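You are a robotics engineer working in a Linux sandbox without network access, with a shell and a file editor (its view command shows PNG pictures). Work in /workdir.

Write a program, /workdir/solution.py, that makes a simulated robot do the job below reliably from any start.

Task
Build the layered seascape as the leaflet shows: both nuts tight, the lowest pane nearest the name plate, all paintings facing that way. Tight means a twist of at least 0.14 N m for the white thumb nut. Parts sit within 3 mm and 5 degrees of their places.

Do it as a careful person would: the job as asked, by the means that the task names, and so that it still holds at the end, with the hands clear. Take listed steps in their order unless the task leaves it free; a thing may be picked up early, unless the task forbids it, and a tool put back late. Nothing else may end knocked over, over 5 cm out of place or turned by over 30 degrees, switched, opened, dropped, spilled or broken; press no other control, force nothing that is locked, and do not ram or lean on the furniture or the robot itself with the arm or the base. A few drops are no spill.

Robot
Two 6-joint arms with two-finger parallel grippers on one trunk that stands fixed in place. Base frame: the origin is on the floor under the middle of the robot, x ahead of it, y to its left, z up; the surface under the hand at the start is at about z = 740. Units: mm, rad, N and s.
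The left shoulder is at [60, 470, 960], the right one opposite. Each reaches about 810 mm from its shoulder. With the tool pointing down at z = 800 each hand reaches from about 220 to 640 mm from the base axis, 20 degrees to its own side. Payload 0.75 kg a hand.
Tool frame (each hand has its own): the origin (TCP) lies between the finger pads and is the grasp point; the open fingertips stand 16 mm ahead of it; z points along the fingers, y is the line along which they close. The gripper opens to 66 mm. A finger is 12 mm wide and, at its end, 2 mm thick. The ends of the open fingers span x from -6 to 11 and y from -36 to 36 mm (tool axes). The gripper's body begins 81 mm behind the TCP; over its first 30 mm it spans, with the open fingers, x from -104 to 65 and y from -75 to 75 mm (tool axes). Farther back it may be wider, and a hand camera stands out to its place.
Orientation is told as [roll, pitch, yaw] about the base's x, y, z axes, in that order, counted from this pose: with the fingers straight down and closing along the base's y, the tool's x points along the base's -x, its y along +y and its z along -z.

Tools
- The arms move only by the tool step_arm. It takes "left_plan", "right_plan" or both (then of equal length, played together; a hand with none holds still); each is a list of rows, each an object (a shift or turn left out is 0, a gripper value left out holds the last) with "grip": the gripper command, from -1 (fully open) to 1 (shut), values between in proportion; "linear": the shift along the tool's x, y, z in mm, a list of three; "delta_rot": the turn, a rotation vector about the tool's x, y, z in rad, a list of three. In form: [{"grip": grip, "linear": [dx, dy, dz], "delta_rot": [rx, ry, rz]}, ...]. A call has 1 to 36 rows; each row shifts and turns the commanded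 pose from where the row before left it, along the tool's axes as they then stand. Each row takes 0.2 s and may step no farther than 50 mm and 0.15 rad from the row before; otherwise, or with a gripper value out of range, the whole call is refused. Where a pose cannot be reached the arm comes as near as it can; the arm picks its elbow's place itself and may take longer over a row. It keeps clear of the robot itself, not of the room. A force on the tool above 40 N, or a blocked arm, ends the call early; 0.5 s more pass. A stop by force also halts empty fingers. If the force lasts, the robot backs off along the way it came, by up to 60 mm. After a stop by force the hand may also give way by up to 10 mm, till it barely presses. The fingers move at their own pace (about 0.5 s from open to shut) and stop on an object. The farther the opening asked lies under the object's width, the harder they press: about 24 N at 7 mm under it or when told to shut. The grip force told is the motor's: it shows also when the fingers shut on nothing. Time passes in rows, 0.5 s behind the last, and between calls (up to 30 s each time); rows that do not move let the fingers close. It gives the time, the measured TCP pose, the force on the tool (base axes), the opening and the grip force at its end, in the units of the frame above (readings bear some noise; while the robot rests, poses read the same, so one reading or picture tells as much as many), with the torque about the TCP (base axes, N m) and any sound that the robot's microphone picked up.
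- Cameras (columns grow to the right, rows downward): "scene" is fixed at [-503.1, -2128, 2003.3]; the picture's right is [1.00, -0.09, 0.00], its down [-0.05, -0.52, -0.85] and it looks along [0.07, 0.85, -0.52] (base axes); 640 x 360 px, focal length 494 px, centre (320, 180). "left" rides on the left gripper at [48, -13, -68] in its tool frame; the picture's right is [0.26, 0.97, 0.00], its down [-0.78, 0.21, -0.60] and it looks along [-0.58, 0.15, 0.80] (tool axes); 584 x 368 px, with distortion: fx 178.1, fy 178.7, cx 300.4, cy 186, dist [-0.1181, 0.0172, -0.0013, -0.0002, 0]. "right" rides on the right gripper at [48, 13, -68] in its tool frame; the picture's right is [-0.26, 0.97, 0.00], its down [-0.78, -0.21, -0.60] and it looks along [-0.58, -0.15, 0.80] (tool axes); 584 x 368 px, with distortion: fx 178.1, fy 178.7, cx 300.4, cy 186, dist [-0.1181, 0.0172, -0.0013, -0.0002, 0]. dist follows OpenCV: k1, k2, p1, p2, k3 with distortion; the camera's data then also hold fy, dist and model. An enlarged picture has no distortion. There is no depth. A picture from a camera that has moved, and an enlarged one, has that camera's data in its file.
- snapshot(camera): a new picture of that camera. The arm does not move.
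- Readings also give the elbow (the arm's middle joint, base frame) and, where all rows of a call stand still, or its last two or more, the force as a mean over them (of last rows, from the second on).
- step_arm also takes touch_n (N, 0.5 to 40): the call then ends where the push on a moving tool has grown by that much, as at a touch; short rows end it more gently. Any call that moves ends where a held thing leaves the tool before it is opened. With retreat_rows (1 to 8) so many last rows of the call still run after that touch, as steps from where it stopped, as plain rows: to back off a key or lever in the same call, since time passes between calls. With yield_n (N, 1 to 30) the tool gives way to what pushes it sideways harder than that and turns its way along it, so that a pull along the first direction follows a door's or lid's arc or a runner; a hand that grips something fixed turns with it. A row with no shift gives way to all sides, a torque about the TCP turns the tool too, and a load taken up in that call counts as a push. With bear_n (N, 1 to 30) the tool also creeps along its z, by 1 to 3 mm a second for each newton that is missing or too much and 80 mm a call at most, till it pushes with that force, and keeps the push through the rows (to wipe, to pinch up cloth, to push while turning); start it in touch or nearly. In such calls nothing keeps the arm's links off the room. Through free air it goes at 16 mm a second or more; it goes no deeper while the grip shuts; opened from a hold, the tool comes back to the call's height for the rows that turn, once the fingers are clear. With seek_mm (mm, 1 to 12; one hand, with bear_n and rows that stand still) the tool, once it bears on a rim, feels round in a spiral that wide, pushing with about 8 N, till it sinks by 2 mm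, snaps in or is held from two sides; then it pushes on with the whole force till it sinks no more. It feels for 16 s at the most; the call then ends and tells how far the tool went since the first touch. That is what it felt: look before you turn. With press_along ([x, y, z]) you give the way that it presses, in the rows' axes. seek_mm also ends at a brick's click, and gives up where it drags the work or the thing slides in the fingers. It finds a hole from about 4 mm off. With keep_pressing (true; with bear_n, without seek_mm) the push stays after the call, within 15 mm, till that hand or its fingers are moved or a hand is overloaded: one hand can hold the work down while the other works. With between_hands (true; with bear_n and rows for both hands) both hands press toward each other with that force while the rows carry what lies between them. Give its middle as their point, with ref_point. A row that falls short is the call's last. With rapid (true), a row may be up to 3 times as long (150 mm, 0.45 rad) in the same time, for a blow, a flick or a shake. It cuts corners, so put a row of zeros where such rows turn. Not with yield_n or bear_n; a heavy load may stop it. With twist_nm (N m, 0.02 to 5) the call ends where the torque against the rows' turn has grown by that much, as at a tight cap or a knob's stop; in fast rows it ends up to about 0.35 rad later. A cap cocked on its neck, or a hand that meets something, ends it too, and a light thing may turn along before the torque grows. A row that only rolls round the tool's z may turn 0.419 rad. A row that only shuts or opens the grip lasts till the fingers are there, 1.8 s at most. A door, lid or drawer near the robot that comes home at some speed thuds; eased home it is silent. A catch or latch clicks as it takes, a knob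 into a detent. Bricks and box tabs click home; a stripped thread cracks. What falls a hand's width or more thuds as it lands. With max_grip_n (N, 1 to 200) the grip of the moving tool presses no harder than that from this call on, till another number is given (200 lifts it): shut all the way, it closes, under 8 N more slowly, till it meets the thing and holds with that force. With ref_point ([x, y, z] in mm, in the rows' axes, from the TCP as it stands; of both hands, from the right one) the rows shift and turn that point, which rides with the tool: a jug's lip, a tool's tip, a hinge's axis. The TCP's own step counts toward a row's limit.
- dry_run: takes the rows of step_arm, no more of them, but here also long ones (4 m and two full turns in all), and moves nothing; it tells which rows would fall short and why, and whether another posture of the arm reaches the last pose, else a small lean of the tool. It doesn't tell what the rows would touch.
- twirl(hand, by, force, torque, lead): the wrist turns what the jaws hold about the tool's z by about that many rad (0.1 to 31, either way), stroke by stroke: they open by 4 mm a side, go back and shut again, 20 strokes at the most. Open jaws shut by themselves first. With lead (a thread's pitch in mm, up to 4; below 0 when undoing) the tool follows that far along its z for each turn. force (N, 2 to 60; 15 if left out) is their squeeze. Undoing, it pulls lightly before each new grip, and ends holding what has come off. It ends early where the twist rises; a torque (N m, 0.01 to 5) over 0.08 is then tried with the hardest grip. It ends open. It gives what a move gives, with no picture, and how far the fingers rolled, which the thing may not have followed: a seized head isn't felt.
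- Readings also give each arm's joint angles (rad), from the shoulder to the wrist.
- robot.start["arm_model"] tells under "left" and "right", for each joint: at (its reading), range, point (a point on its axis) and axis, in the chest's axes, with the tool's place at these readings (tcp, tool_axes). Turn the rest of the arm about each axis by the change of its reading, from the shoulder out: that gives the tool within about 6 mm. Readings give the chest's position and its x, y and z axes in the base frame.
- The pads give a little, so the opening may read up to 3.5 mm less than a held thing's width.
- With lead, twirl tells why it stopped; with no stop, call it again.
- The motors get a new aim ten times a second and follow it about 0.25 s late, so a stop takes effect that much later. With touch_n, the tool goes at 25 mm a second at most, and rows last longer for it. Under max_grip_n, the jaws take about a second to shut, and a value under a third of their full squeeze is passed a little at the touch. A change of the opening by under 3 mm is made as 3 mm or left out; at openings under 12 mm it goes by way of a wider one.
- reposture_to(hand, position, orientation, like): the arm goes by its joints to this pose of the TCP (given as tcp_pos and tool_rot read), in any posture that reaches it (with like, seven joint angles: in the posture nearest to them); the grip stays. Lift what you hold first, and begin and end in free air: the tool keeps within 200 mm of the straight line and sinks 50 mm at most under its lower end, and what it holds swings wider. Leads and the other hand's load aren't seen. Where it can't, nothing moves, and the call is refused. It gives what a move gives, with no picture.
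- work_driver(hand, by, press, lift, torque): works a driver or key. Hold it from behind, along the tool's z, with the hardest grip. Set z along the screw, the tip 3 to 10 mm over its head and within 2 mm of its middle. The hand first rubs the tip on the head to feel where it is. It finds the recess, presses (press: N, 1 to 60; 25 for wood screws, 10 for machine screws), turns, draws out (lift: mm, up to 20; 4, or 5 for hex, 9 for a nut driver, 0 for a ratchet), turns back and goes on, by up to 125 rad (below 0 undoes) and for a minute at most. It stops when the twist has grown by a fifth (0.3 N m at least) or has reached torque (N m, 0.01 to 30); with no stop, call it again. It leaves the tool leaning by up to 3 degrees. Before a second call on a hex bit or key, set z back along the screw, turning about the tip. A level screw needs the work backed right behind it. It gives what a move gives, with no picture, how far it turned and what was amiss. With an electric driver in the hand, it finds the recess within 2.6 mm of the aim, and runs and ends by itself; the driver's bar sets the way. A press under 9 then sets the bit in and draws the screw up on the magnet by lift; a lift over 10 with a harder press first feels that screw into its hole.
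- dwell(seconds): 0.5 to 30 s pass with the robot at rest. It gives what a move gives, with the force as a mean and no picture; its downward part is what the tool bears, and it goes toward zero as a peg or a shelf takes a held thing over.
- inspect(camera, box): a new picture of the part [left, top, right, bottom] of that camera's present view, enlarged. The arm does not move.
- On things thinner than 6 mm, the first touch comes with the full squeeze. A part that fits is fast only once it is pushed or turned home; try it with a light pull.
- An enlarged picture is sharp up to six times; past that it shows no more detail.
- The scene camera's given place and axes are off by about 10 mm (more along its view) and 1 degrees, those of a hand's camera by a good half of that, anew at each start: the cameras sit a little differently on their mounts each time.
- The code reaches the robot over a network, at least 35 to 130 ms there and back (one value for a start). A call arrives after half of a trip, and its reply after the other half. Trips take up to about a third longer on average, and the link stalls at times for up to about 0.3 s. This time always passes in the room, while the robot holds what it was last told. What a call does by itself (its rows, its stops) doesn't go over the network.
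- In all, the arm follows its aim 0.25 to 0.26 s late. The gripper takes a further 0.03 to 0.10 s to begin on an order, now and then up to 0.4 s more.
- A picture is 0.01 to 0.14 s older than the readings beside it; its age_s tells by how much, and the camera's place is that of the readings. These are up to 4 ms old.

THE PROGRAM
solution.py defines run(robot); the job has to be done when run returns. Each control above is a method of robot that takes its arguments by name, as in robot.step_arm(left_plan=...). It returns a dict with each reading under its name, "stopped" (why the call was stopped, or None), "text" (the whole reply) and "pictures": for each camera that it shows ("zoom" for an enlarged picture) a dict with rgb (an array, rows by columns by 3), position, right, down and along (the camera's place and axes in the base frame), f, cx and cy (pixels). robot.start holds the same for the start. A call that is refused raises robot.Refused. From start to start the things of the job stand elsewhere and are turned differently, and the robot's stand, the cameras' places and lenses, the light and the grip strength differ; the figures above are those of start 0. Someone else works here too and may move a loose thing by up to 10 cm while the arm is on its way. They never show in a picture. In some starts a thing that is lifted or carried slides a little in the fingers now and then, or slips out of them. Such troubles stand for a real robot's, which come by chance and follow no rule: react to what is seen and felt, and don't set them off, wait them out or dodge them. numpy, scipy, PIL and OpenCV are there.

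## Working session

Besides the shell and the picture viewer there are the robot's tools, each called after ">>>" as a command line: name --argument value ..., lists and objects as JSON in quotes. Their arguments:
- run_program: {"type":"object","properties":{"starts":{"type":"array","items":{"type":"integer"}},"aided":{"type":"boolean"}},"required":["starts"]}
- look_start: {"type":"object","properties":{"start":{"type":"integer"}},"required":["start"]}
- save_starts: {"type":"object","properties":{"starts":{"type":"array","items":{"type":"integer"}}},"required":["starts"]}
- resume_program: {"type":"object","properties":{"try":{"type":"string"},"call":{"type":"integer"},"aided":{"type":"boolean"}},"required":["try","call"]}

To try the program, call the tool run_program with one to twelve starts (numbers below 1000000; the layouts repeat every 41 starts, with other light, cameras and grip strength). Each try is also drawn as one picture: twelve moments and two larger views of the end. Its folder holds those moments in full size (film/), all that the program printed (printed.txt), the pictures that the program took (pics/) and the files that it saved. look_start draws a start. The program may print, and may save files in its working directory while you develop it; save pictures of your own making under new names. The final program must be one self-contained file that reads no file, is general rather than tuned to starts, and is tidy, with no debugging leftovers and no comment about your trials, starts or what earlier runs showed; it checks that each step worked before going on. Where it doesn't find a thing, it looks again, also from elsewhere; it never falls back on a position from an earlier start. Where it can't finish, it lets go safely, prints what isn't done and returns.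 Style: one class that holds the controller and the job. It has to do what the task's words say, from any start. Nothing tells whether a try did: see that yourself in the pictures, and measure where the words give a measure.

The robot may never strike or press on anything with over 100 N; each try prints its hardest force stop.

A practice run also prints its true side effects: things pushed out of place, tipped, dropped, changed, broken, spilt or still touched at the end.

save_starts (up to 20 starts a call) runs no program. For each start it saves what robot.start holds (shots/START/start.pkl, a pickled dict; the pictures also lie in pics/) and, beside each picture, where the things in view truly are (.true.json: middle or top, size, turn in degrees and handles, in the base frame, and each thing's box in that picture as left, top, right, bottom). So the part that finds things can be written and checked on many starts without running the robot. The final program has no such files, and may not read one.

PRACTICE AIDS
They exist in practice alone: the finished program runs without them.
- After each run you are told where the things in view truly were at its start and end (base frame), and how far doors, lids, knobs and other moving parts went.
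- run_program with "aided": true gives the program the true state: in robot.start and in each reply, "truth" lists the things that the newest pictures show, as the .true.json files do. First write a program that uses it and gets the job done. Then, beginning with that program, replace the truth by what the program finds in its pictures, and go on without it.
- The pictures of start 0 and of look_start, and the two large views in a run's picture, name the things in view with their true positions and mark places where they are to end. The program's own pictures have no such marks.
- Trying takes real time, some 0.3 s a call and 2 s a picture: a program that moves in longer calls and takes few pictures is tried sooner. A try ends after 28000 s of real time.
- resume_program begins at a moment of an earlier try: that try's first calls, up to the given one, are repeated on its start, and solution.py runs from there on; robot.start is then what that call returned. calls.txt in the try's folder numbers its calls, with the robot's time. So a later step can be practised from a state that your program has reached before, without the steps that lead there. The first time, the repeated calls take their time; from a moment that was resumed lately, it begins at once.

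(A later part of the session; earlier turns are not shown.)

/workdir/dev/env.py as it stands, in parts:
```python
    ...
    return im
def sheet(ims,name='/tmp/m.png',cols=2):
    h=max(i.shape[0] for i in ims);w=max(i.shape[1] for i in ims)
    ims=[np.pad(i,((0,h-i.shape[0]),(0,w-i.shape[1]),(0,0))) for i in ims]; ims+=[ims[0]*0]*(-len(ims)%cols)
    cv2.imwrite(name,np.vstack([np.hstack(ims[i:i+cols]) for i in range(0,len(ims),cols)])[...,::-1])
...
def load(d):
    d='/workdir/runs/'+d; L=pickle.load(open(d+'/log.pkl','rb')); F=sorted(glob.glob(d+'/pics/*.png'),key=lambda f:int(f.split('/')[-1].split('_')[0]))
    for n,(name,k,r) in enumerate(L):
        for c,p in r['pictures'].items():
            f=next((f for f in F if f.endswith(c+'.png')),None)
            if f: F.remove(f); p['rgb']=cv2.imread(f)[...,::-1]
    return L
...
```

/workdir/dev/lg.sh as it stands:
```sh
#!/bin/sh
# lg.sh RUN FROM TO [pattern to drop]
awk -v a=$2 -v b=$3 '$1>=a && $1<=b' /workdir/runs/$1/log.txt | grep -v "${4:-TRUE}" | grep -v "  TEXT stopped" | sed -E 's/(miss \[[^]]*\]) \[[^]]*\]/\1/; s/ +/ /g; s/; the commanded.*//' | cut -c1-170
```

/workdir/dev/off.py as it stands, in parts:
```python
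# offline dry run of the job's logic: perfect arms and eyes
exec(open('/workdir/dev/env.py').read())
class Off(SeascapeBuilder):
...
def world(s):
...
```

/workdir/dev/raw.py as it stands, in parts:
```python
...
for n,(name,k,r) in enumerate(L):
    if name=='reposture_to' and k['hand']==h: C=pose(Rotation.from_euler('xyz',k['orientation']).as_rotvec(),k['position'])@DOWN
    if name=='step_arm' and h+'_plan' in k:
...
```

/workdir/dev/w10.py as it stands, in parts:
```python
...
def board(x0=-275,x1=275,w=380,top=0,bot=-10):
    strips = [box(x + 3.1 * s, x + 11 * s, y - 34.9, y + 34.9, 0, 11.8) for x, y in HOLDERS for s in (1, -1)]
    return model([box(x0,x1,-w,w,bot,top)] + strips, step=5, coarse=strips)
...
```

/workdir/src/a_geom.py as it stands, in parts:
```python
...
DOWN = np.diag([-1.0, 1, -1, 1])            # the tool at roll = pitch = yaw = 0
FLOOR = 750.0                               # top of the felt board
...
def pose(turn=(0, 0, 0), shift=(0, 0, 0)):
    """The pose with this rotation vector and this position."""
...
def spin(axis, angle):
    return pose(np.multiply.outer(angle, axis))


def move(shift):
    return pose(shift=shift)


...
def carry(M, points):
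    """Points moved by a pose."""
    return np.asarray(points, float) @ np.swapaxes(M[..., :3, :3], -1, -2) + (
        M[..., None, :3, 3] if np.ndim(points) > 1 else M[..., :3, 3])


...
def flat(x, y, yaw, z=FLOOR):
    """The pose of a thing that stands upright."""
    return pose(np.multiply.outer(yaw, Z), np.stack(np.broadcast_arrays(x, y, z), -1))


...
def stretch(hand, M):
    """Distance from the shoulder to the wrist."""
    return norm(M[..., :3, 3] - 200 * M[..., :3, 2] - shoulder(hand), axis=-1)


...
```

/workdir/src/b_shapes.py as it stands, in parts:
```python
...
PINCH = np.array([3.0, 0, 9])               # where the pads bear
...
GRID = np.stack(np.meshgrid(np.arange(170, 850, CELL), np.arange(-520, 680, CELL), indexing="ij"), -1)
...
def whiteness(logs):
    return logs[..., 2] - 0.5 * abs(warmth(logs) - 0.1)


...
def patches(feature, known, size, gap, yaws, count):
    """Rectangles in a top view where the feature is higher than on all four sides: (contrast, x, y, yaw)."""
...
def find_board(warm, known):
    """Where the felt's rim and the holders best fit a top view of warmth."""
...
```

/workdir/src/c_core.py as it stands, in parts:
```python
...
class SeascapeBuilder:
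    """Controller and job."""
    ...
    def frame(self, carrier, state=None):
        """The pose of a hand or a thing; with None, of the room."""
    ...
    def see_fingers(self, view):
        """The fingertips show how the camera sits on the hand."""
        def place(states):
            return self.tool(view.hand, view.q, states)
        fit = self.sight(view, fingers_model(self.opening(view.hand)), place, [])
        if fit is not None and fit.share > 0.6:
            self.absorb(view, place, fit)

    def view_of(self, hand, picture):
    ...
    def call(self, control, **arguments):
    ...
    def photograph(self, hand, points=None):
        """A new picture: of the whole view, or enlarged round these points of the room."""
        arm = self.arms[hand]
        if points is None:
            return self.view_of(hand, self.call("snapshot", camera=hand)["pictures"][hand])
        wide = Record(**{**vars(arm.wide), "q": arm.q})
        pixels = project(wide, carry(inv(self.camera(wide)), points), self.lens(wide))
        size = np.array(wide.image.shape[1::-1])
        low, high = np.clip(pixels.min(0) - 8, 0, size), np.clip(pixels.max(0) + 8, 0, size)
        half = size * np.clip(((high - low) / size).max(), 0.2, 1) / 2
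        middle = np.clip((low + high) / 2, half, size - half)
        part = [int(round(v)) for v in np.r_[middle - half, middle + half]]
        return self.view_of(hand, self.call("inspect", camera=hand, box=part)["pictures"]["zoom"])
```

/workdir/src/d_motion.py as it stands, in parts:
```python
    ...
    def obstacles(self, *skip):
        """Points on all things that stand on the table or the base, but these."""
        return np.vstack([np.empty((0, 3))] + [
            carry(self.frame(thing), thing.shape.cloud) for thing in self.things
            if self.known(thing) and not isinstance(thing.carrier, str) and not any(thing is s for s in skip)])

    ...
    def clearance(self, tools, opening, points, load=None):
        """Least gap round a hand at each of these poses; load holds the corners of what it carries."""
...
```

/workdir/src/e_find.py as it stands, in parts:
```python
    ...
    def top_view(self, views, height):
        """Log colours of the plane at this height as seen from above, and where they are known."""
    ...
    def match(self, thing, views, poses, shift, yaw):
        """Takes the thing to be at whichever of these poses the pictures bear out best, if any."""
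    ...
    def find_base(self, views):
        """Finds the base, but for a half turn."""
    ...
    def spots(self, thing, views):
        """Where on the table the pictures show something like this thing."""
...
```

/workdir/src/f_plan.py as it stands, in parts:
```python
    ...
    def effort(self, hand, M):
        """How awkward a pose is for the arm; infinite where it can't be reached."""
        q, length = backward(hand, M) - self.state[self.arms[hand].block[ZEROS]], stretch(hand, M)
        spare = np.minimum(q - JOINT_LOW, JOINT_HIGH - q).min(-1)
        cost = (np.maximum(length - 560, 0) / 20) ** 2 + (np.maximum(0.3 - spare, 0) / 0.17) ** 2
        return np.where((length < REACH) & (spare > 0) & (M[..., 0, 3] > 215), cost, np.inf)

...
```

```bash
cd /workdir && n=$(grep -a "MARK found" runs/021_start65/log.txt | head -1 | cut -d' ' -f1); dev/lg.sh 021_start65 $n 85 "TRUE .* pane\|TRUE notch\|TRUE white\|TRUE seascape [lb][eo]" | head -60
```

```text
46 see base True 0.88/202/0.9 0.88/202/0.7 0.88/202/0.5 moved (0.9,0.4,-0.4|0.2,-0.1,0.0) pose (431.2,38.1,749.9|-0.1,0.0,179.7)
46 FIND_NAME_PLATE -> None
46 MARK found t 84.9
46 MOUNT light bar
46 STAGE light bar
46 PLAN light bar ('left', 0, 8.5, 30.0, '(43.5,-0.0,23.3|61.6,-0.0,169.1)')
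46 STAGE -> ..
46 PICK light bar
46 TAKE_HOLD light bar
47 travel left True [424.64 233.29 808.4 ] miss [-0.14 -0.61 -1.28]
48 see light bar True 0.90/111/1.2 0.90/111/0.9 0.90/111/0.5 moved (1.0,1.1,0.6|0.1,-0.1,-0.1) pose (432.5,275.7,750.1|0.0,0.0,-99.8)
49 glide left True miss [ 2.56 -1.28 2.85] F [-2.3, 1.3, 4.6] op 30.0 
50 glide left True miss [0.69 0.41 0.95] F [-8.6, 10.2, 5.4] op 30.0 
51 glide left True miss [ 0.41 -0.1 -0.25] F [-9.8, 10.1, 4.8] op 30.0 
52 grip left 0 -> 20.8 33.4
52 TAKE_HOLD -> True
53 glide left True miss [-0.97 -0.41 -2.12] F [12.1, -10.8, -8.6] op 20.8 in base (0.4,-237.2,33.3|-0.0,0.3,80.8)
53 PICK -> True
53 INSERT left
54 travel right True [ 300. -330. 1000.] miss [ 0.71 0.28 -0.53]
55 travel left True [386.54 40.41 820.42] miss [-2.98 -1.4 -3.02]
56 TRUE light bar [430.0, 38.0, 799.0] yaw -90.0 z [786.0, 813.0] tilt=10
56 see light bar True 0.82/89/1.3 0.82/89/0.9 0.83/89/0.6 moved (-0.3,-0.0,-1.1|0.0,-0.2,0.0) pose (-18.2,0.0,46.5|-168.9,0.0,62.3)
56 see base True 0.84/216/1.3 0.84/216/0.9 0.84/216/0.5 moved (0.7,-0.4,-0.4|0.1,-0.0,0.0) pose (431.1,38.4,749.8|-0.1,0.0,179.7)
57 glide left True miss [-2.18 -0.26 -2.11] F [-0.2, -2.9, 4.5] op 20.8 in base (4.4,2.5,35.0|9.9,-2.9,-0.3)
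58 TRUE light bar [430.0, 40.0, 793.0] yaw -90.0 z [779.0, 806.0] tilt=10
58 see light bar True 0.82/90/3.1 0.83/90/0.9 0.84/89/0.5 moved (-0.4,-0.0,0.6|0.0,0.0,0.1) pose (-18.9,0.0,46.4|168.9,-0.1,-62.2)
58 see base True 0.83/198/1.0 0.83/198/0.8 0.83/197/0.5 moved (0.0,0.0,0.4|0.0,0.1,0.0) pose (431.0,38.5,749.8|-0.1,0.1,179.7)
59 glide left True miss [ 0.41 -0.57 0.35] F [-4.1, 6.8, 4.2] op 20.8 in base (1.6,2.8,30.8|10.3,-2.4,-0.1)
60 glide left True miss [-0.61 -0.18 -1.46] F [-4.0, 11.0, 4.9] op 20.8 in base (2.6,2.2,23.2|10.1,-2.5,0.0)
61 glide left True miss [-1.82 -0.76 -1.68] F [5.0, -13.5, -9.8] op 20.8 in base (0.8,-0.0,23.0|9.8,-2.5,-0.4)
62 glide left True miss [-0.9 -0.93 0.8 ] F [-5.4, 12.8, 4.5] op 20.8 in base (0.2,0.3,19.6|1.9,-0.4,-0.1)
63 glide left True miss [-0.13 0.06 2.73] F [-7.0, 14.6, 8.2] op 20.8 in base (0.1,0.2,18.5|0.1,0.2,-0.2)
63 ENTERED left
64 TRUE light bar [434.0, 40.0, 776.0] yaw -90.0 z [767.0, 785.0] tilt=0
64 see light bar True 0.83/78/0.9 0.84/78/0.8 0.85/78/0.5 moved (-0.1,-0.0,-0.0|0.0,0.1,0.0) pose (-19.1,0.1,46.5|169.0,-0.1,-62.0)
64 see base True 0.77/193/0.7 0.77/192/0.5 0.77/192/0.3 moved (0.3,0.1,-0.3|0.0,-0.0,-0.0) pose (431.0,38.6,749.8|-0.1,0.1,179.7)
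64 ENTERED -> False
65 glide left True miss [ 1.23 -2.68 2.29] F [7.3, -13.2, -9.4] op 20.8 in base (-1.7,2.9,42.7|0.6,0.7,0.0)
66 travel left True [385.42 41.12 820.81] miss [-1.78 0.74 -0.24]
67 TRUE light bar [430.0, 41.0, 803.0] yaw -90.0 z [789.0, 816.0] tilt=10
67 see light bar True 0.82/90/0.7 0.82/90/0.5 0.82/89/0.4 moved (0.1,-0.0,0.1|0.0,0.0,0.0) pose (-19.1,0.1,46.3|169.0,-0.1,-62.0)
67 see base True 0.86/213/0.7 0.86/213/0.6 0.85/213/0.4 moved (-0.0,-0.1,0.3|0.0,0.0,0.1) pose (431.0,38.7,749.8|-0.1,0.1,179.7)
68 glide left True miss [-0.25 1.42 0.79] F [-5.8, 9.3, 4.3] op 20.8 in base (2.4,0.5,38.0|9.9,-2.7,0.1)
69 TRUE light bar [431.0, 41.0, 795.0] yaw -90.0 z [782.0, 809.0] tilt=10
69 see light bar True 0.81/90/0.9 0.82/90/0.7 0.82/89/0.5 moved (0.1,-0.0,0.0|0.0,-0.0,0.0) pose (-19.0,0.1,46.2|169.0,-0.1,-62.0)
69 see base True 0.83/207/0.5 0.83/207/0.3 0.83/207/0.2 moved (-0.0,-0.1,-0.0|-0.0,0.0,0.0) pose (431.0,38.8,749.8|-0.1,0.1,179.7)
70 glide left True miss [ 1.23 -0.9 2.2 ] F [-2.2, 4.2, 5.7] op 20.8 in base (0.6,3.1,32.9|10.5,-2.1,-0.1)
71 glide left True miss [ 0.92 -1.01 0.9 ] F [-3.4, 4.6, 3.6] op 20.8 in base (1.0,3.2,25.8|10.4,-2.2,-0.0)
72 glide left True miss [-1.19 -0.89 -0.12] F [6.2, -12.9, -10.2] op 20.8 in base (0.1,0.2,24.7|10.1,-2.4,-0.3)
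73 glide left True miss [-0.74 -0.74 -0.32] F [-6.1, 11.6, 4.5] op 20.8 in base (0.1,0.2,18.2|1.8,-0.8,-0.2)
74 glide left True miss [ 0.02 -0.05 2.83] F [-6.9, 13.8, 8.4] op 20.8 in base (-0.1,0.0,18.6|-0.0,0.1,0.0)
74 ENTERED left
75 TRUE light bar [434.0, 40.0, 776.0] yaw -90.0 z [768.0, 784.0] tilt=0
75 see light bar True 0.83/78/1.6 0.84/78/1.3 0.84/78/0.5 moved (-0.1,0.0,-0.0|0.0,0.0,0.0) pose (-19.1,0.1,46.3|169.0,-0.2,-62.0)
75 see base True 0.75/191/0.5 0.75/191/0.5 0.75/191/0.3 moved (0.1,0.1,-0.1|0.0,-0.0,-0.0) pose (431.0,38.8,749.8|-0.1,0.1,179.6)
75 ENTERED -> False
76 glide left True miss [-1.15 -2.07 0.16] F [3.3, -5.3, -8.4] op 20.8 in base (0.9,2.2,40.2|0.0,0.1,-0.1)
77 travel left True [385.37 42.46 820.71] miss [-0.91 -0.3 -0.61]
78 TRUE light bar [431.0, 41.0, 803.0] yaw -90.0 z [790.0, 816.0] tilt=10
```

```bash
cd /workdir && for d in runs/02[01]_start*; do echo "$d: $(grep -a 'MARK' $d/log.txt | awk '{printf "%s %.0f ",$3,$5}') | $(grep -a 'STOPPED\|RECOVER [a-z]\|LOCATE [a-z]' $d/log.txt | sed -E 's/STOPPED step_arm stopped in row [0-9]+ \([a-z]+ hand\): the //; s/;.*//' | cut -c1-22 | tr '\n' ',')"; done; for s in 42 47; do n=$(grep -a STOPPED runs/020_start$s/log.txt | head -1 | cut -d' ' -f1); dev/lg.sh 020_start$s $((n-2)) $((n+2)); done
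```

```text
runs/020_start42: found 90  | 34 LOCATE light bar,36 LOCATE rail,38 LOCATE rail,40 LOCATE nut,42 LOCATE nut,56 held thing left the,
runs/020_start44: found 89 bar 163  | 34 LOCATE light bar,36 LOCATE rail,38 LOCATE rail,40 LOCATE nut,42 LOCATE nut,50 LOCATE light bar,
runs/020_start45: found 94 bar 134 rails 204 near 219  | 34 LOCATE light bar,36 LOCATE rail,39 LOCATE rail,41 LOCATE nut,43 LOCATE nut,131 LOCATE base,
runs/020_start47: found 87  | 34 LOCATE light bar,36 LOCATE rail,39 LOCATE rail,41 LOCATE nut,43 LOCATE nut,55 held thing left the,
runs/020_start49: found 93 bar 130 rails 225 near 293  | 34 LOCATE light bar,36 LOCATE rail,38 LOCATE rail,40 LOCATE nut,42 LOCATE nut,134 LOCATE base,182 held thing left th,
runs/020_start50: found 89 bar 116 rails 162 near 224  | 34 LOCATE light bar,36 LOCATE rail,38 LOCATE rail,40 LOCATE nut,44 LOCATE nut,185 held thing left th,
runs/020_start52: found 87 bar 124 rails 186 near 211 nuts 453 sand 496 surf 527 wave 557 boat 587 lighthouse 614 hill 644 sunset 674  | 34 LOCATE light bar,36 LOCATE rail,38 LOCATE rail,40 LOCATE nut,42 LOCATE nut,122 LOCATE nut,219 held thing left th,
runs/020_start54: found 95  | 34 LOCATE light bar,36 LOCATE rail,39 LOCATE rail,41 LOCATE nut,43 LOCATE nut,144 force on the tool ,
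runs/021_start42: found 92 bar 133 rails 206 near 240  | 201 held thing left th,
runs/021_start44: found 89 bar 126 rails 190 near 240  | 181 held thing left th,185 LOCATE base,
runs/021_start45: found 90 bar 129 rails 226 near 242  | 187 torque grew by the,198 held thing left th,206 held thing left th,214 held thing left th,252 torque grew by the,270 held thing left th,
runs/021_start49: found 91 bar 128 rails 253 near 304  | 73 LOCATE rail,208 torque grew by the,244 torque grew by the,262 held thing left th,
runs/021_start50: found 83 bar 109 rails 164 near 227  | 201 torque grew by the,239 torque grew by the,260 held thing left th,278 held thing left th,
runs/021_start54:  | 
runs/021_start55: found 88 bar 125 rails 224 near 272  | 195 torque grew by the,203 held thing left th,207 LOCATE base,
runs/021_start59: found 86 bar 121 rails 229  | 146 held thing left th,149 LOCATE base,
runs/021_start65: found 85  | 
runs/021_start78: found 82 bar 120 rails 214  | 76 held thing left the,76 RECOVER rail,78 LOCATE rail,140 held thing left th,143 LOCATE base,
54 grip left 0 -> 21.1 21.7
54 TAKE_HOLD -> True
55 glide left True miss [-0.77 0.48 -1.99] F [9.9, -10.4, -9.3] op 21.1 in base (-145.2,11.5,33.3|0.3,-0.2,95.9)
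55 PICK -> True
55 INSERT left
55 APPROACH left
56 STOPPED step_arm stopped in row 7 (left hand): the held thing left the tool
56 Traceback (most recent call last):
53 glide left True miss [ 0.52 0.92 -0.75] F [-11.7, 16.0, 5.7] op 37.9 
54 grip left 0 -> 21.0 27.0
54 TAKE_HOLD -> True
55 STOPPED step_arm stopped in row 5 (left hand): the held thing left the tool
55 Traceback (most recent call last):
```

```bash
cd /workdir && dev/lg.sh 021_start78 68 86 "TRUE .* pane\|TRUE white\|TRUE seascape [lb][eo]" | head -50; python3 - <<'E'
import pickle,numpy as np
for run,n in (('020_start42',56),('020_start47',55),('021_start78',76)):
    L=pickle.load(open(f'/workdir/runs/{run}/log.pkl','rb'))
    for k in range(n-2,n+1):
        r=L[k][2]; h='left' if 'left_plan' in L[k][1] else 'right'
        print(run,k,L[k][0],len(L[k][1].get(h+'_plan',[])),r.get('t'),r.get(h+'_tcp_pos'),r.get(h+'_opening'),r['stopped'],[l for l in r['text'].split('\n') if 'sound' in l or 'thud' in l])
E
grep -a "TRUE light bar" runs/020_start4[27]/log.txt | tail -5
```

```text
68 TRUE light bar [474.0, 33.0, 771.0] yaw 169.0 z [763.0, 779.0] tilt=0
68 SEATED light bar
68 see base True 0.81/178/1.6 0.83/175/1.5 0.84/175/0.7 moved (-0.1,0.2,0.0|-0.1,0.0,-0.1) pose (476.4,38.2,749.8|0.1,-0.1,79.2)
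68 see light bar True 0.96/129/1.9 0.97/130/0.9 0.97/130/0.3 moved (-0.5,-0.1,0.4|0.1,0.0,0.1) pose (-0.4,-0.1,13.5|0.1,0.0,0.1)
68 SEATED -> True
68 MOUNT -> None
68 MARK bar t 119.5
68 MOUNT rail
68 STAGE rail
68 PLAN rail ('right', 0, 4.8, 41.5, '(19.1,0.0,21.0|0.0,40.0,0.0)')
68 STAGE -> ..
68 PICK rail
68 TAKE_HOLD rail
70 travel right True [ 527.47 -102.09 805.96] miss [-0.89 -0.75 1.14]
71 see rail True 0.73/261/1.1 0.73/261/0.8 0.73/261/0.4 moved (1.0,0.8,-0.1|0.1,-0.2,0.2) pose (546.1,-102.4,750.0|-0.1,-0.1,-180.0)
72 glide right True miss [-1.47 -1.34 -0.69] F [-9.7, -10.4, 5.1] op 41.9 
73 glide right True miss [-1.69 -1.51 -0.98] F [-8.7, -7.8, 6.5] op 41.9 
74 glide right True miss [-0.43 -0.45 -0.64] F [-8.0, -10.0, 4.8] op 41.9 
75 grip right 0 -> 32.9 33.0
75 TAKE_HOLD -> True
76 STOPPED step_arm stopped in row 5 (right hand): the held thing left the tool
76 RECOVER rail
76 RELEASE right rail
77 grip right 49.5 -> 49.9 0.1
78 glide right True miss [ 3.14 3.43 14.79] F [1.3, 0.3, -7.0] op 49.9 
78 RELEASE -> None
78 LOCATE rail
80 travel right True [438.22 -88.62 903.59] miss [ 2.09 0.22 -1.2 ]
81 TRUE notched rail [545.0, 171.0, 763.0] yaw 90.0 z [750.0, 776.0] tilt=0
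81 TRUE notched rail [542.0, -107.0, 763.0] yaw -90.0 z [750.0, 776.0] tilt=0
81 MATCH rail
81 see rail True 0.77/146/0.4 moved (3.0,0.2,-0.3|-0.0,-0.1,0.2) pose (544.5,-100.8,750.0|-0.0,0.0,-179.7)
81 MATCH -> True
81 LOCATE -> None
81 RECOVER -> None
81 STAGE rail
81 PLAN rail ('right', 0, 4.8, 41.5, '(19.1,0.0,21.0|0.0,40.0,0.0)')
81 STAGE -> ..
81 PICK rail
81 TAKE_HOLD rail
82 travel right True [ 525.42 -100.85 805.96] miss [-1.41 -2.04 -3.34]
83 see rail True 0.76/311/0.5 0.76/311/0.5 0.76/311/0.3 moved (-0.1,0.3,-0.1|-0.1,-0.1,0.0) pose (544.7,-101.1,750.0|-0.1,0.0,-179.7)
84 glide right True miss [-0.39 -1.12 -1.67] F [-9.6, -10.1, 5.8] op 41.9 
85 glide right True miss [-0.39 -0.94 -1.7 ] F [-8.4, -8.8, 6.0] op 41.9 
86 glide right True miss [-0.35 0. -1.03] F [-9.1, -10.6, 5.8] op 41.9 
020_start42 54 step_arm 1 103.5 [383.3, 35.0, 767.9] 21.1 None []
020_start42 55 step_arm 5 105.1 [383.0, 35.0, 801.2] 21.1 None []
020_start42 56 step_arm 36 107.7 [383.6, 34.5, 889.7] 0.0 stopped in row 7 (left hand): the held thing left the tool; the commanded pose is now the measured one []
020_start47 53 step_arm 3 101.5 [330.7, 123.0, 771.3] 37.9 None []
020_start47 54 step_arm 1 102.5 [331.1, 122.2, 770.9] 21.0 None []
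020_start47 55 step_arm 5 104.6 [330.9, 123.0, 805.3] 0.0 stopped in row 5 (left hand): the held thing left the tool; the commanded pose is now the measured one []
021_start78 74 step_arm 2 133.7 [527.9, -104.4, 775.0] 41.9 None []
021_start78 75 step_arm 1 134.7 [528.0, -104.0, 775.0] 32.9 None []
021_start78 76 step_arm 5 137.0 [528.8, -102.9, 811.2] 0.0 stopped in row 5 (right hand): the held thing left the tool; the commanded pose is now the measured one []
runs/020_start42/log.txt:6     TRUE light bar [390.0, 34.0, 758.0] yaw 7.0 z [750.0, 766.0] tilt=0
runs/020_start47/log.txt:6     TRUE light bar [327.0, 125.0, 758.0] yaw -168.0 z [750.0, 766.0] tilt=0
```

```bash
cd /workdir && cat dev/env.py; cat /tmp/ed.py; cat > dev/rp.py <<'E'
# replay of a logged run: replies and pictures in the logged order, whatever is asked
exec(open('/workdir/dev/env.py').read())
import glob
class Stop(BaseException): pass
class Replay:
    Refused=ZeroDivisionError
    def __init__(s,run,upto=1e9):
        s.L=pickle.load(open(f'/workdir/runs/{run}/log.pkl','rb')); s.n=0; s.upto=upto; st=int(run.split('start')[1])
        s.files=sorted(glob.glob(f'/workdir/runs/{run}/pics/*.png')); s.dir=f'/workdir/runs/{run}/pics'
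        s.pics=[(f,json.load(open(f[:-3]+'json'))) for f in s.files]; s.k=0
        s.start=s.fill(s.L[0][2])
    def fill(s,r):
        r=dict(r); out={}
        for c,p in r['pictures'].items():
            for f,j in s.pics:
                if f.endswith(c+'.png') and np.allclose(j['position'],p['position'],atol=.06) and abs(j['f']-p['f'])<.06 and abs(j['cx']-p['cx'])<.06: out[c]={**p,'rgb':cv2.imread(f)[...,::-1]}; break
            else: out[c]={**p,'rgb':np.zeros((368,584,3),np.uint8)}
        r['pictures']=out; return r
    def __getattr__(s,name):
        def f(**k):
            if s.n>=min(s.upto,len(s.L)-1): raise Stop
            s.n+=1; assert s.L[s.n][0]==name,(s.n,name,s.L[s.n][0]); return s.fill(s.L[s.n][2])
        return f
def replay(run,upto):
    "steps through the log without the program's logic; gives builder and the views taken"
    R=Replay(run); B=SeascapeBuilder(R); views=[]
    for n in range(1,upto+1):
        name,k,_=R.L[n]; r=B.call(name)
        if name in('snapshot','inspect'): v=B.view_of(k['camera'],list(r['pictures'].values())[0]); v.n=n; views.append(v)
    return B,views
def surveyed(run):
    R=Replay(run); n=[i for i,l in enumerate(R.L) if l[0]=='snapshot'][13]; B,V=replay(run,n)
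    for v in V[::2]: B.see_fingers(v)
    assert B.find_base(V) and B.find_board(V); return B,V,R
E
cat > /tmp/t1.py <<'E'
exec(open('/workdir/dev/rp.py').read())
B,V,R=surveyed('021_start54')
for t in (B.bar,*B.rails):
    for sp in B.spots(t,V):
        if B.match(t,V,flat(sp[0],sp[1],sp[2]+np.array([0,pi])),5,.1): break
    print(t.name,t.pose[:3,3])
logs,known=B.top_view(V,FLOOR+12)
print(np.round(patches(whiteness(logs),known,(16.7,16.7),3+16.7/3.5,radians([0,45]),12),2))
im=(np.exp(logs)*known[...,None]).clip(0,255).astype(np.uint8)[::-1,::-1,::-1]; cv2.imwrite('/tmp/m.png',cv2.resize(im,None,fx=2.5,fy=2.5))
E
python3 /tmp/t1.py
```

```text
import glob,pickle,time,json,sys,os
exec(''.join(open(f).read() for f in sorted(glob.glob('/workdir/src/[a-y]_*.py'))))
np.set_printoptions(suppress=True,linewidth=190,precision=2)
def overlay(view,items,scale=1.5,blockers=()):
    im=cv2.resize(view.image.clip(0,255).astype(np.uint8),None,fx=scale,fy=scale,interpolation=cv2.INTER_CUBIC)
    for it in items:
        shape,M,lens=it[:3]; e=visible_edges(view,shape,M,lens,it[3] if len(it)>3 else blockers)
        if e is None: continue
        for a in (e.pixels+.5)*scale-.5: cv2.circle(im,tuple(int(round(v*4)) for v in a),3,(255,0,255),-1,cv2.LINE_AA,2)
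    return im
def sheet(ims,name='/tmp/m.png',cols=2):
    h=max(i.shape[0] for i in ims);w=max(i.shape[1] for i in ims)
    ims=[np.pad(i,((0,h-i.shape[0]),(0,w-i.shape[1]),(0,0))) for i in ims]; ims+=[ims[0]*0]*(-len(ims)%cols)
    cv2.imwrite(name,np.vstack([np.hstack(ims[i:i+cols]) for i in range(0,len(ims),cols)])[...,::-1])
def label(im,t): cv2.putText(im,str(t),(4,16),0,.5,(255,0,0),1,cv2.LINE_AA); return im
def pp(M):
    t=twist(M); return f"({t[3]:.1f},{t[4]:.1f},{t[5]:.1f}|{degrees(t[0]):.1f},{degrees(t[1]):.1f},{degrees(t[2]):.1f})"
def load(d):
    d='/workdir/runs/'+d; L=pickle.load(open(d+'/log.pkl','rb')); F=sorted(glob.glob(d+'/pics/*.png'),key=lambda f:int(f.split('/')[-1].split('_')[0]))
    for n,(name,k,r) in enumerate(L):
        for c,p in r['pictures'].items():
            f=next((f for f in F if f.endswith(c+'.png')),None)
            if f: F.remove(f); p['rgb']=cv2.imread(f)[...,::-1]
    return L
def truths(L):
    T={}
    for n,k,r in L:
        for t in r.get('truth') or []: T[(t['name'],tuple(t['centre']))]=t
    return list(T.values())
def views_of(L):
    B=SeascapeBuilder(Record(start=L[0][2])); V=[]
    for n,(name,k,r) in enumerate(L):
        if 'left_tcp_pos' in r:
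            B.reply=r
            for h,a in B.arms.items(): a.q=backward(h,reading_pose(r,h))
        for c,p in r['pictures'].items():
            if c!='scene' and k.get('camera')!='scene': v=B.view_of(k.get('camera',c),p); v.n=n; V.append(v)
    return B,V
def sub(f,a,b,n=1):
    f='/workdir/'+f; s=open(f).read(); assert s.count(a)>=1,(f,a); open(f,'w').write(s.replace(a,b) if n==0 else s.replace(a,b,n))
def between(f,a,b,new):
    f='/workdir/'+f; s=open(f).read(); i=s.index(a); j=s.index(b,i) if b else len(s); open(f,'w').write(s[:i]+new+s[j:])
light bar [373.01  12.9  750.01]
rail [ 533.59 -125.95  749.95]
rail [533.42 151.96 749.97]
[[   0.57  187.5   292.5     0.79]
 [   0.48  667.5   675.      0.  ]
 [   0.47  625.    675.      0.  ]
 [   0.43  362.5   180.      0.  ]
 [   0.42  772.5   675.      0.  ]
 [   0.42  190.    265.      0.79]
 [   0.42  492.5   227.5     0.  ]
 [   0.38  552.5   122.5     0.79]
 [   0.36  710.    675.      0.  ]
 [   0.35  185.   -272.5     0.79]
 [   0.35  582.5   120.      0.79]
 [   0.33  182.5   160.      0.79]]
```

View /tmp/m.png

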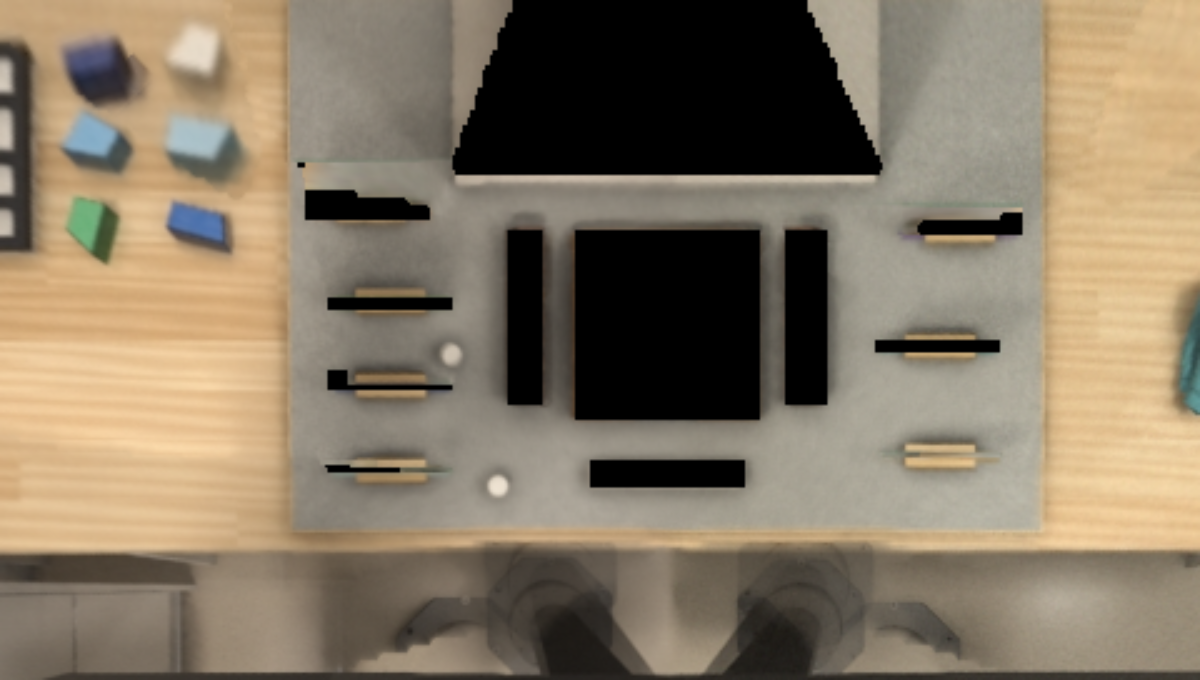

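```bash
cd /workdir && ls runs; cat > /tmp/t2.py <<'E'
exec(open('/workdir/dev/rp.py').read())
out={}
for run in sys.argv[2:]:
    try: B,V,R=surveyed(run)
    except Exception as e: print(run,'fail',repr(e)); continue
    for t in (B.bar,*B.rails):
        for sp in B.spots(t,V):
            if B.match(t,V[::2],flat(sp[0],sp[1],sp[2]+np.array([0,pi])),5,.1): break
    logs,known=B.top_view(V,FLOOR+12); T={}
    for n,k,r in R.L[:60]:
        for t in r.get('truth') or []:
            if 'nut' in t['name']: T[tuple(t['centre'][:2])]=1
    out[run]=(logs.astype(np.float32),known,B.frame(B.board),list(T))
pickle.dump(out,open(sys.argv[1],'wb'))
E
export OMP_NUM_THREADS=1; (python3 /tmp/t2.py /tmp/tv1.pkl $(ls runs | grep ^020) & python3 /tmp/t2.py /tmp/tv2.pkl $(ls runs | grep ^021); wait)
cat > /tmp/t3.py <<'E'
exec(open('/workdir/dev/env.py').read())
D={**pickle.load(open('/tmp/tv1.pkl','rb')),**pickle.load(open('/tmp/tv2.pkl','rb'))}
for run,(logs,known,M,T) in D.items():
    local = carry(inv(M), np.dstack([GRID, 0 * GRID[..., 0]]))
    known = known&(local[..., 0] > -305) & (abs(local[..., 1]) < np.where(local[..., 0] < 50, 480, 405))
    f=whiteness(logs); s=run
    for name,ff,kk in (('raw',f,known),('clip',np.maximum(f,np.percentile(f[known],10)),known),('erode',f,cv2.erode(known.astype(np.uint8),np.ones((5,5)))>0)):
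        P=patches(ff,kk,(16.7,16.7),3+16.7/3.5,radians([0,45]),6); ok=[min(norm(np.array(T)-p[1:3],axis=1))<10 for p in P]
        s+=f" | {name} {' '.join(f'{p[0]:.2f}' for p,o in zip(P,ok) if o)} false {max(p[0] for p,o in zip(P,ok) if not o):.2f}"
    print(s)
E
python3 /tmp/t3.py
```

```text
002_start1
004_start0
005_start0
006_start0
007_start0
008_start0
008_start19
008_start30
009_start0
010_start0
010_start19
011_start24
012_start0
012_start12
012_start18
012_start20
012_start24
012_start29
012_start31
012_start37
012_start38
012_start5
013_start19
013_start38
014_start0
015_start0
016_start0
017_start0
017_start12
017_start5
018_start0
018_start33
018_start7
019_start7
020_start42
020_start44
020_start45
020_start47
020_start49
020_start50
020_start52
020_start54
021_start42
021_start44
021_start45
021_start49
021_start50
021_start54
021_start55
021_start59
021_start65
021_start78
020_start42 | raw 0.57 0.44 false 0.19 | clip 0.55 0.44 false 0.13 | erode 0.57 0.44 false 0.12
020_start44 | raw 0.52 0.44 false 0.42 | clip 0.52 0.44 false 0.13 | erode 0.52 0.44 false 0.15
020_start45 | raw 0.45 0.39 false 0.34 | clip 0.45 0.39 false 0.32 | erode 0.45 0.39 false 0.16
020_start47 | raw 0.53 0.46 false 0.32 | clip 0.53 0.46 false 0.18 | erode 0.53 0.46 false 0.21
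020_start49 | raw 0.60 0.44 false 0.27 | clip 0.52 0.44 false 0.24 | erode 0.61 0.44 false 0.16
020_start50 | raw 0.47 false 0.61 | clip 0.47 false 0.61 | erode 0.47 false 0.61
020_start52 | raw 0.44 false 0.52 | clip 0.44 false 0.52 | erode 0.44 false 0.52
020_start54 | raw 0.43 0.42 false 0.16 | clip 0.43 0.42 false 0.12 | erode 0.43 0.42 false 0.14
021_start42 | raw 0.56 0.45 false 0.19 | clip 0.55 0.45 false 0.13 | erode 0.56 0.45 false 0.13
021_start44 | raw 0.52 0.45 false 0.41 | clip 0.52 0.45 false 0.12 | erode 0.52 0.45 false 0.13
021_start45 | raw 0.46 0.40 false 0.35 | clip 0.46 0.40 false 0.33 | erode 0.46 0.40 false 0.16
021_start49 | raw 0.60 0.44 false 0.45 | clip 0.52 0.44 false 0.22 | erode 0.62 0.44 false 0.16
021_start50 | raw 0.48 false 0.61 | clip 0.48 false 0.61 | erode 0.48 false 0.61
021_start54 | raw 0.43 0.42 false 0.37 | clip 0.43 0.42 false 0.13 | erode 0.43 0.42 false 0.14
021_start55 | raw 0.46 0.45 false 0.27 | clip 0.46 0.45 false 0.26 | erode 0.46 0.45 false 0.27
021_start59 | raw 0.52 0.46 false 0.27 | clip 0.51 0.46 false 0.23 | erode 0.52 0.46 false 0.23
021_start65 | raw 0.57 0.42 false 0.27 | clip 0.54 0.42 false 0.25 | erode 0.57 0.42 false 0.14
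021_start78 | raw 0.46 0.41 false 0.13 | clip 0.46 0.41 false 0.13 | erode 0.46 0.41 false 0.13
```

```bash
cd /workdir && cat > /tmp/t4.py <<'E'
import sys; A=sys.argv[1:]; sys.argv=sys.argv[:1]; __name__='x'
exec(open('/workdir/dev/off.py').read())
for s in map(int,A):
    B=world(s); B.bar.pose=None
    for r in B.rails: r.pose=None
    for nut in B.nuts:
        loc=inv(B.board.pose)@nut.pose
        if abs(loc[1,3])<215 : continue
        pts=B.obstacles(nut); N=flat(*nut.pose[:2,3],0); res=''
        hand='left' if loc[1,3]>0 else 'right'
        for side in (0,10,20):
          for h in (11,16):
            t,l,sd=(a.ravel() for a in np.meshgrid(np.arange(48)*pi/24,radians(np.arange(-64,65,4)),radians(list({side,-side}))))
            G=N@move(h*Z)@spin(Z,t)@spin(Y,l)@spin(X,sd)@DOWN@move(-PINCH)
            ok=np.isfinite(B.effort(hand,G))&np.isfinite(B.effort(hand,move(20*Z)@G)); G,t,l,sd=G[ok],t[ok],l[ok],sd[ok]
            if not len(G): res+=f' | s{side} h{h} none'; continue
            g=np.minimum(B.clearance(G,28.7,pts),B.clearance(move(20*Z)@G,28.7,pts)); k=g.argmax()
            res+=f' | s{side} h{h} gap {g[k]:.1f} t{degrees(t[k]):.0f} l{degrees(l[k]):.0f} st{stretch(hand,G[k]):.0f}'
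        print(s,nut.pose[:2,3],loc[:2,3].round(),res,flush=True)
E
export OMP_NUM_THREADS=1; (python3 /tmp/t4.py 2 39 10 & python3 /tmp/t4.py 19 27 5; wait)
```

```text
19 [417. 356.] [-138.  376.]  | s0 h11 gap 9.8 t270 l-12 st365 | s0 h16 gap 14.8 t270 l-12 st365 | s10 h11 gap 10.9 t142 l8 st360 | s10 h16 gap 15.5 t142 l16 st335 | s20 h11 gap 13.7 t0 l0 st363 | s20 h16 gap 17.7 t158 l24 st309
2 [469. 320.] [-79. 278.]  | s0 h11 gap -2.0 t0 l0 st439 | s0 h16 gap 1.5 t0 l0 st439 | s10 h11 gap -4.2 t0 l4 st465 | s10 h16 gap -1.9 t0 l0 st428 | s20 h11 gap -5.9 t255 l-56 st527 | s20 h16 gap -5.0 t0 l4 st433
19 [ 598. -303.] [  43. -283.]  | s0 h11 gap -2.8 t307 l-56 st535 | s0 h16 gap -2.6 t307 l-60 st536 | s10 h11 gap -3.2 t322 l-56 st527 | s10 h16 gap -3.1 t322 l-60 st526 | s20 h11 gap -3.2 t278 l-48 st544 | s20 h16 gap -3.1 t270 l-52 st570
39 [ 573. -222.] [ -33. -246.]  | s0 h11 gap 7.7 t180 l12 st528 | s0 h16 gap 9.1 t0 l-4 st560 | s10 h11 gap 5.5 t172 l12 st554 | s10 h16 gap 8.4 t180 l12 st547 | s20 h11 gap 3.7 t202 l0 st575 | s20 h16 gap 8.5 t202 l0 st575
27 [359. 333.] [-183.  352.]  | s0 h11 gap 8.5 t7 l4 st344 | s0 h16 gap 11.8 t248 l-52 st367 | s10 h11 gap 6.1 t7 l0 st352 | s10 h16 gap 11.1 t45 l0 st297 | s20 h11 gap 4.2 t202 l-56 st429 | s20 h16 gap 9.2 t210 l-56 st411
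39 [525. 308.] [-81. 284.]  | s0 h11 gap -1.8 t0 l4 st509 | s0 h16 gap 3.0 t0 l0 st495 | s10 h11 gap -3.4 t0 l4 st498 | s10 h16 gap -1.8 t0 l0 st485 | s20 h11 gap -6.8 t180 l16 st470 | s20 h16 gap -5.1 t0 l4 st490
10 [ 648. -262.] [  52. -279.]  | s0 h11 gap -5.7 t315 l-48 st577 | s0 h16 gap -5.7 t315 l-48 st577 | s10 h11 gap -5.0 t307 l-48 st562 | s10 h16 gap -5.0 t307 l-52 st562 | s20 h11 gap -5.3 t292 l-52 st569 | s20 h16 gap -5.3 t292 l-44 st563
27 [ 596. -297.] [  43. -282.]  | s0 h11 gap -2.8 t292 l-52 st578 | s0 h16 gap -3.0 t307 l-48 st534 | s10 h11 gap -3.1 t278 l-48 st579 | s10 h16 gap -2.9 t300 l-60 st525 | s20 h11 gap -3.0 t270 l-48 st566 | s20 h16 gap -3.1 t278 l-48 st545
5 [ 706. -221.] [  97. -237.]  | s0 h11 gap -11.8 t352 l-60 st549 | s0 h16 gap -8.1 t180 l32 st588 | s10 h11 gap -11.0 t352 l-60 st531 | s10 h16 gap -9.0 t195 l32 st588 | s20 h11 gap -11.1 t15 l-60 st549 | s20 h16 gap -8.5 t210 l28 st591
```

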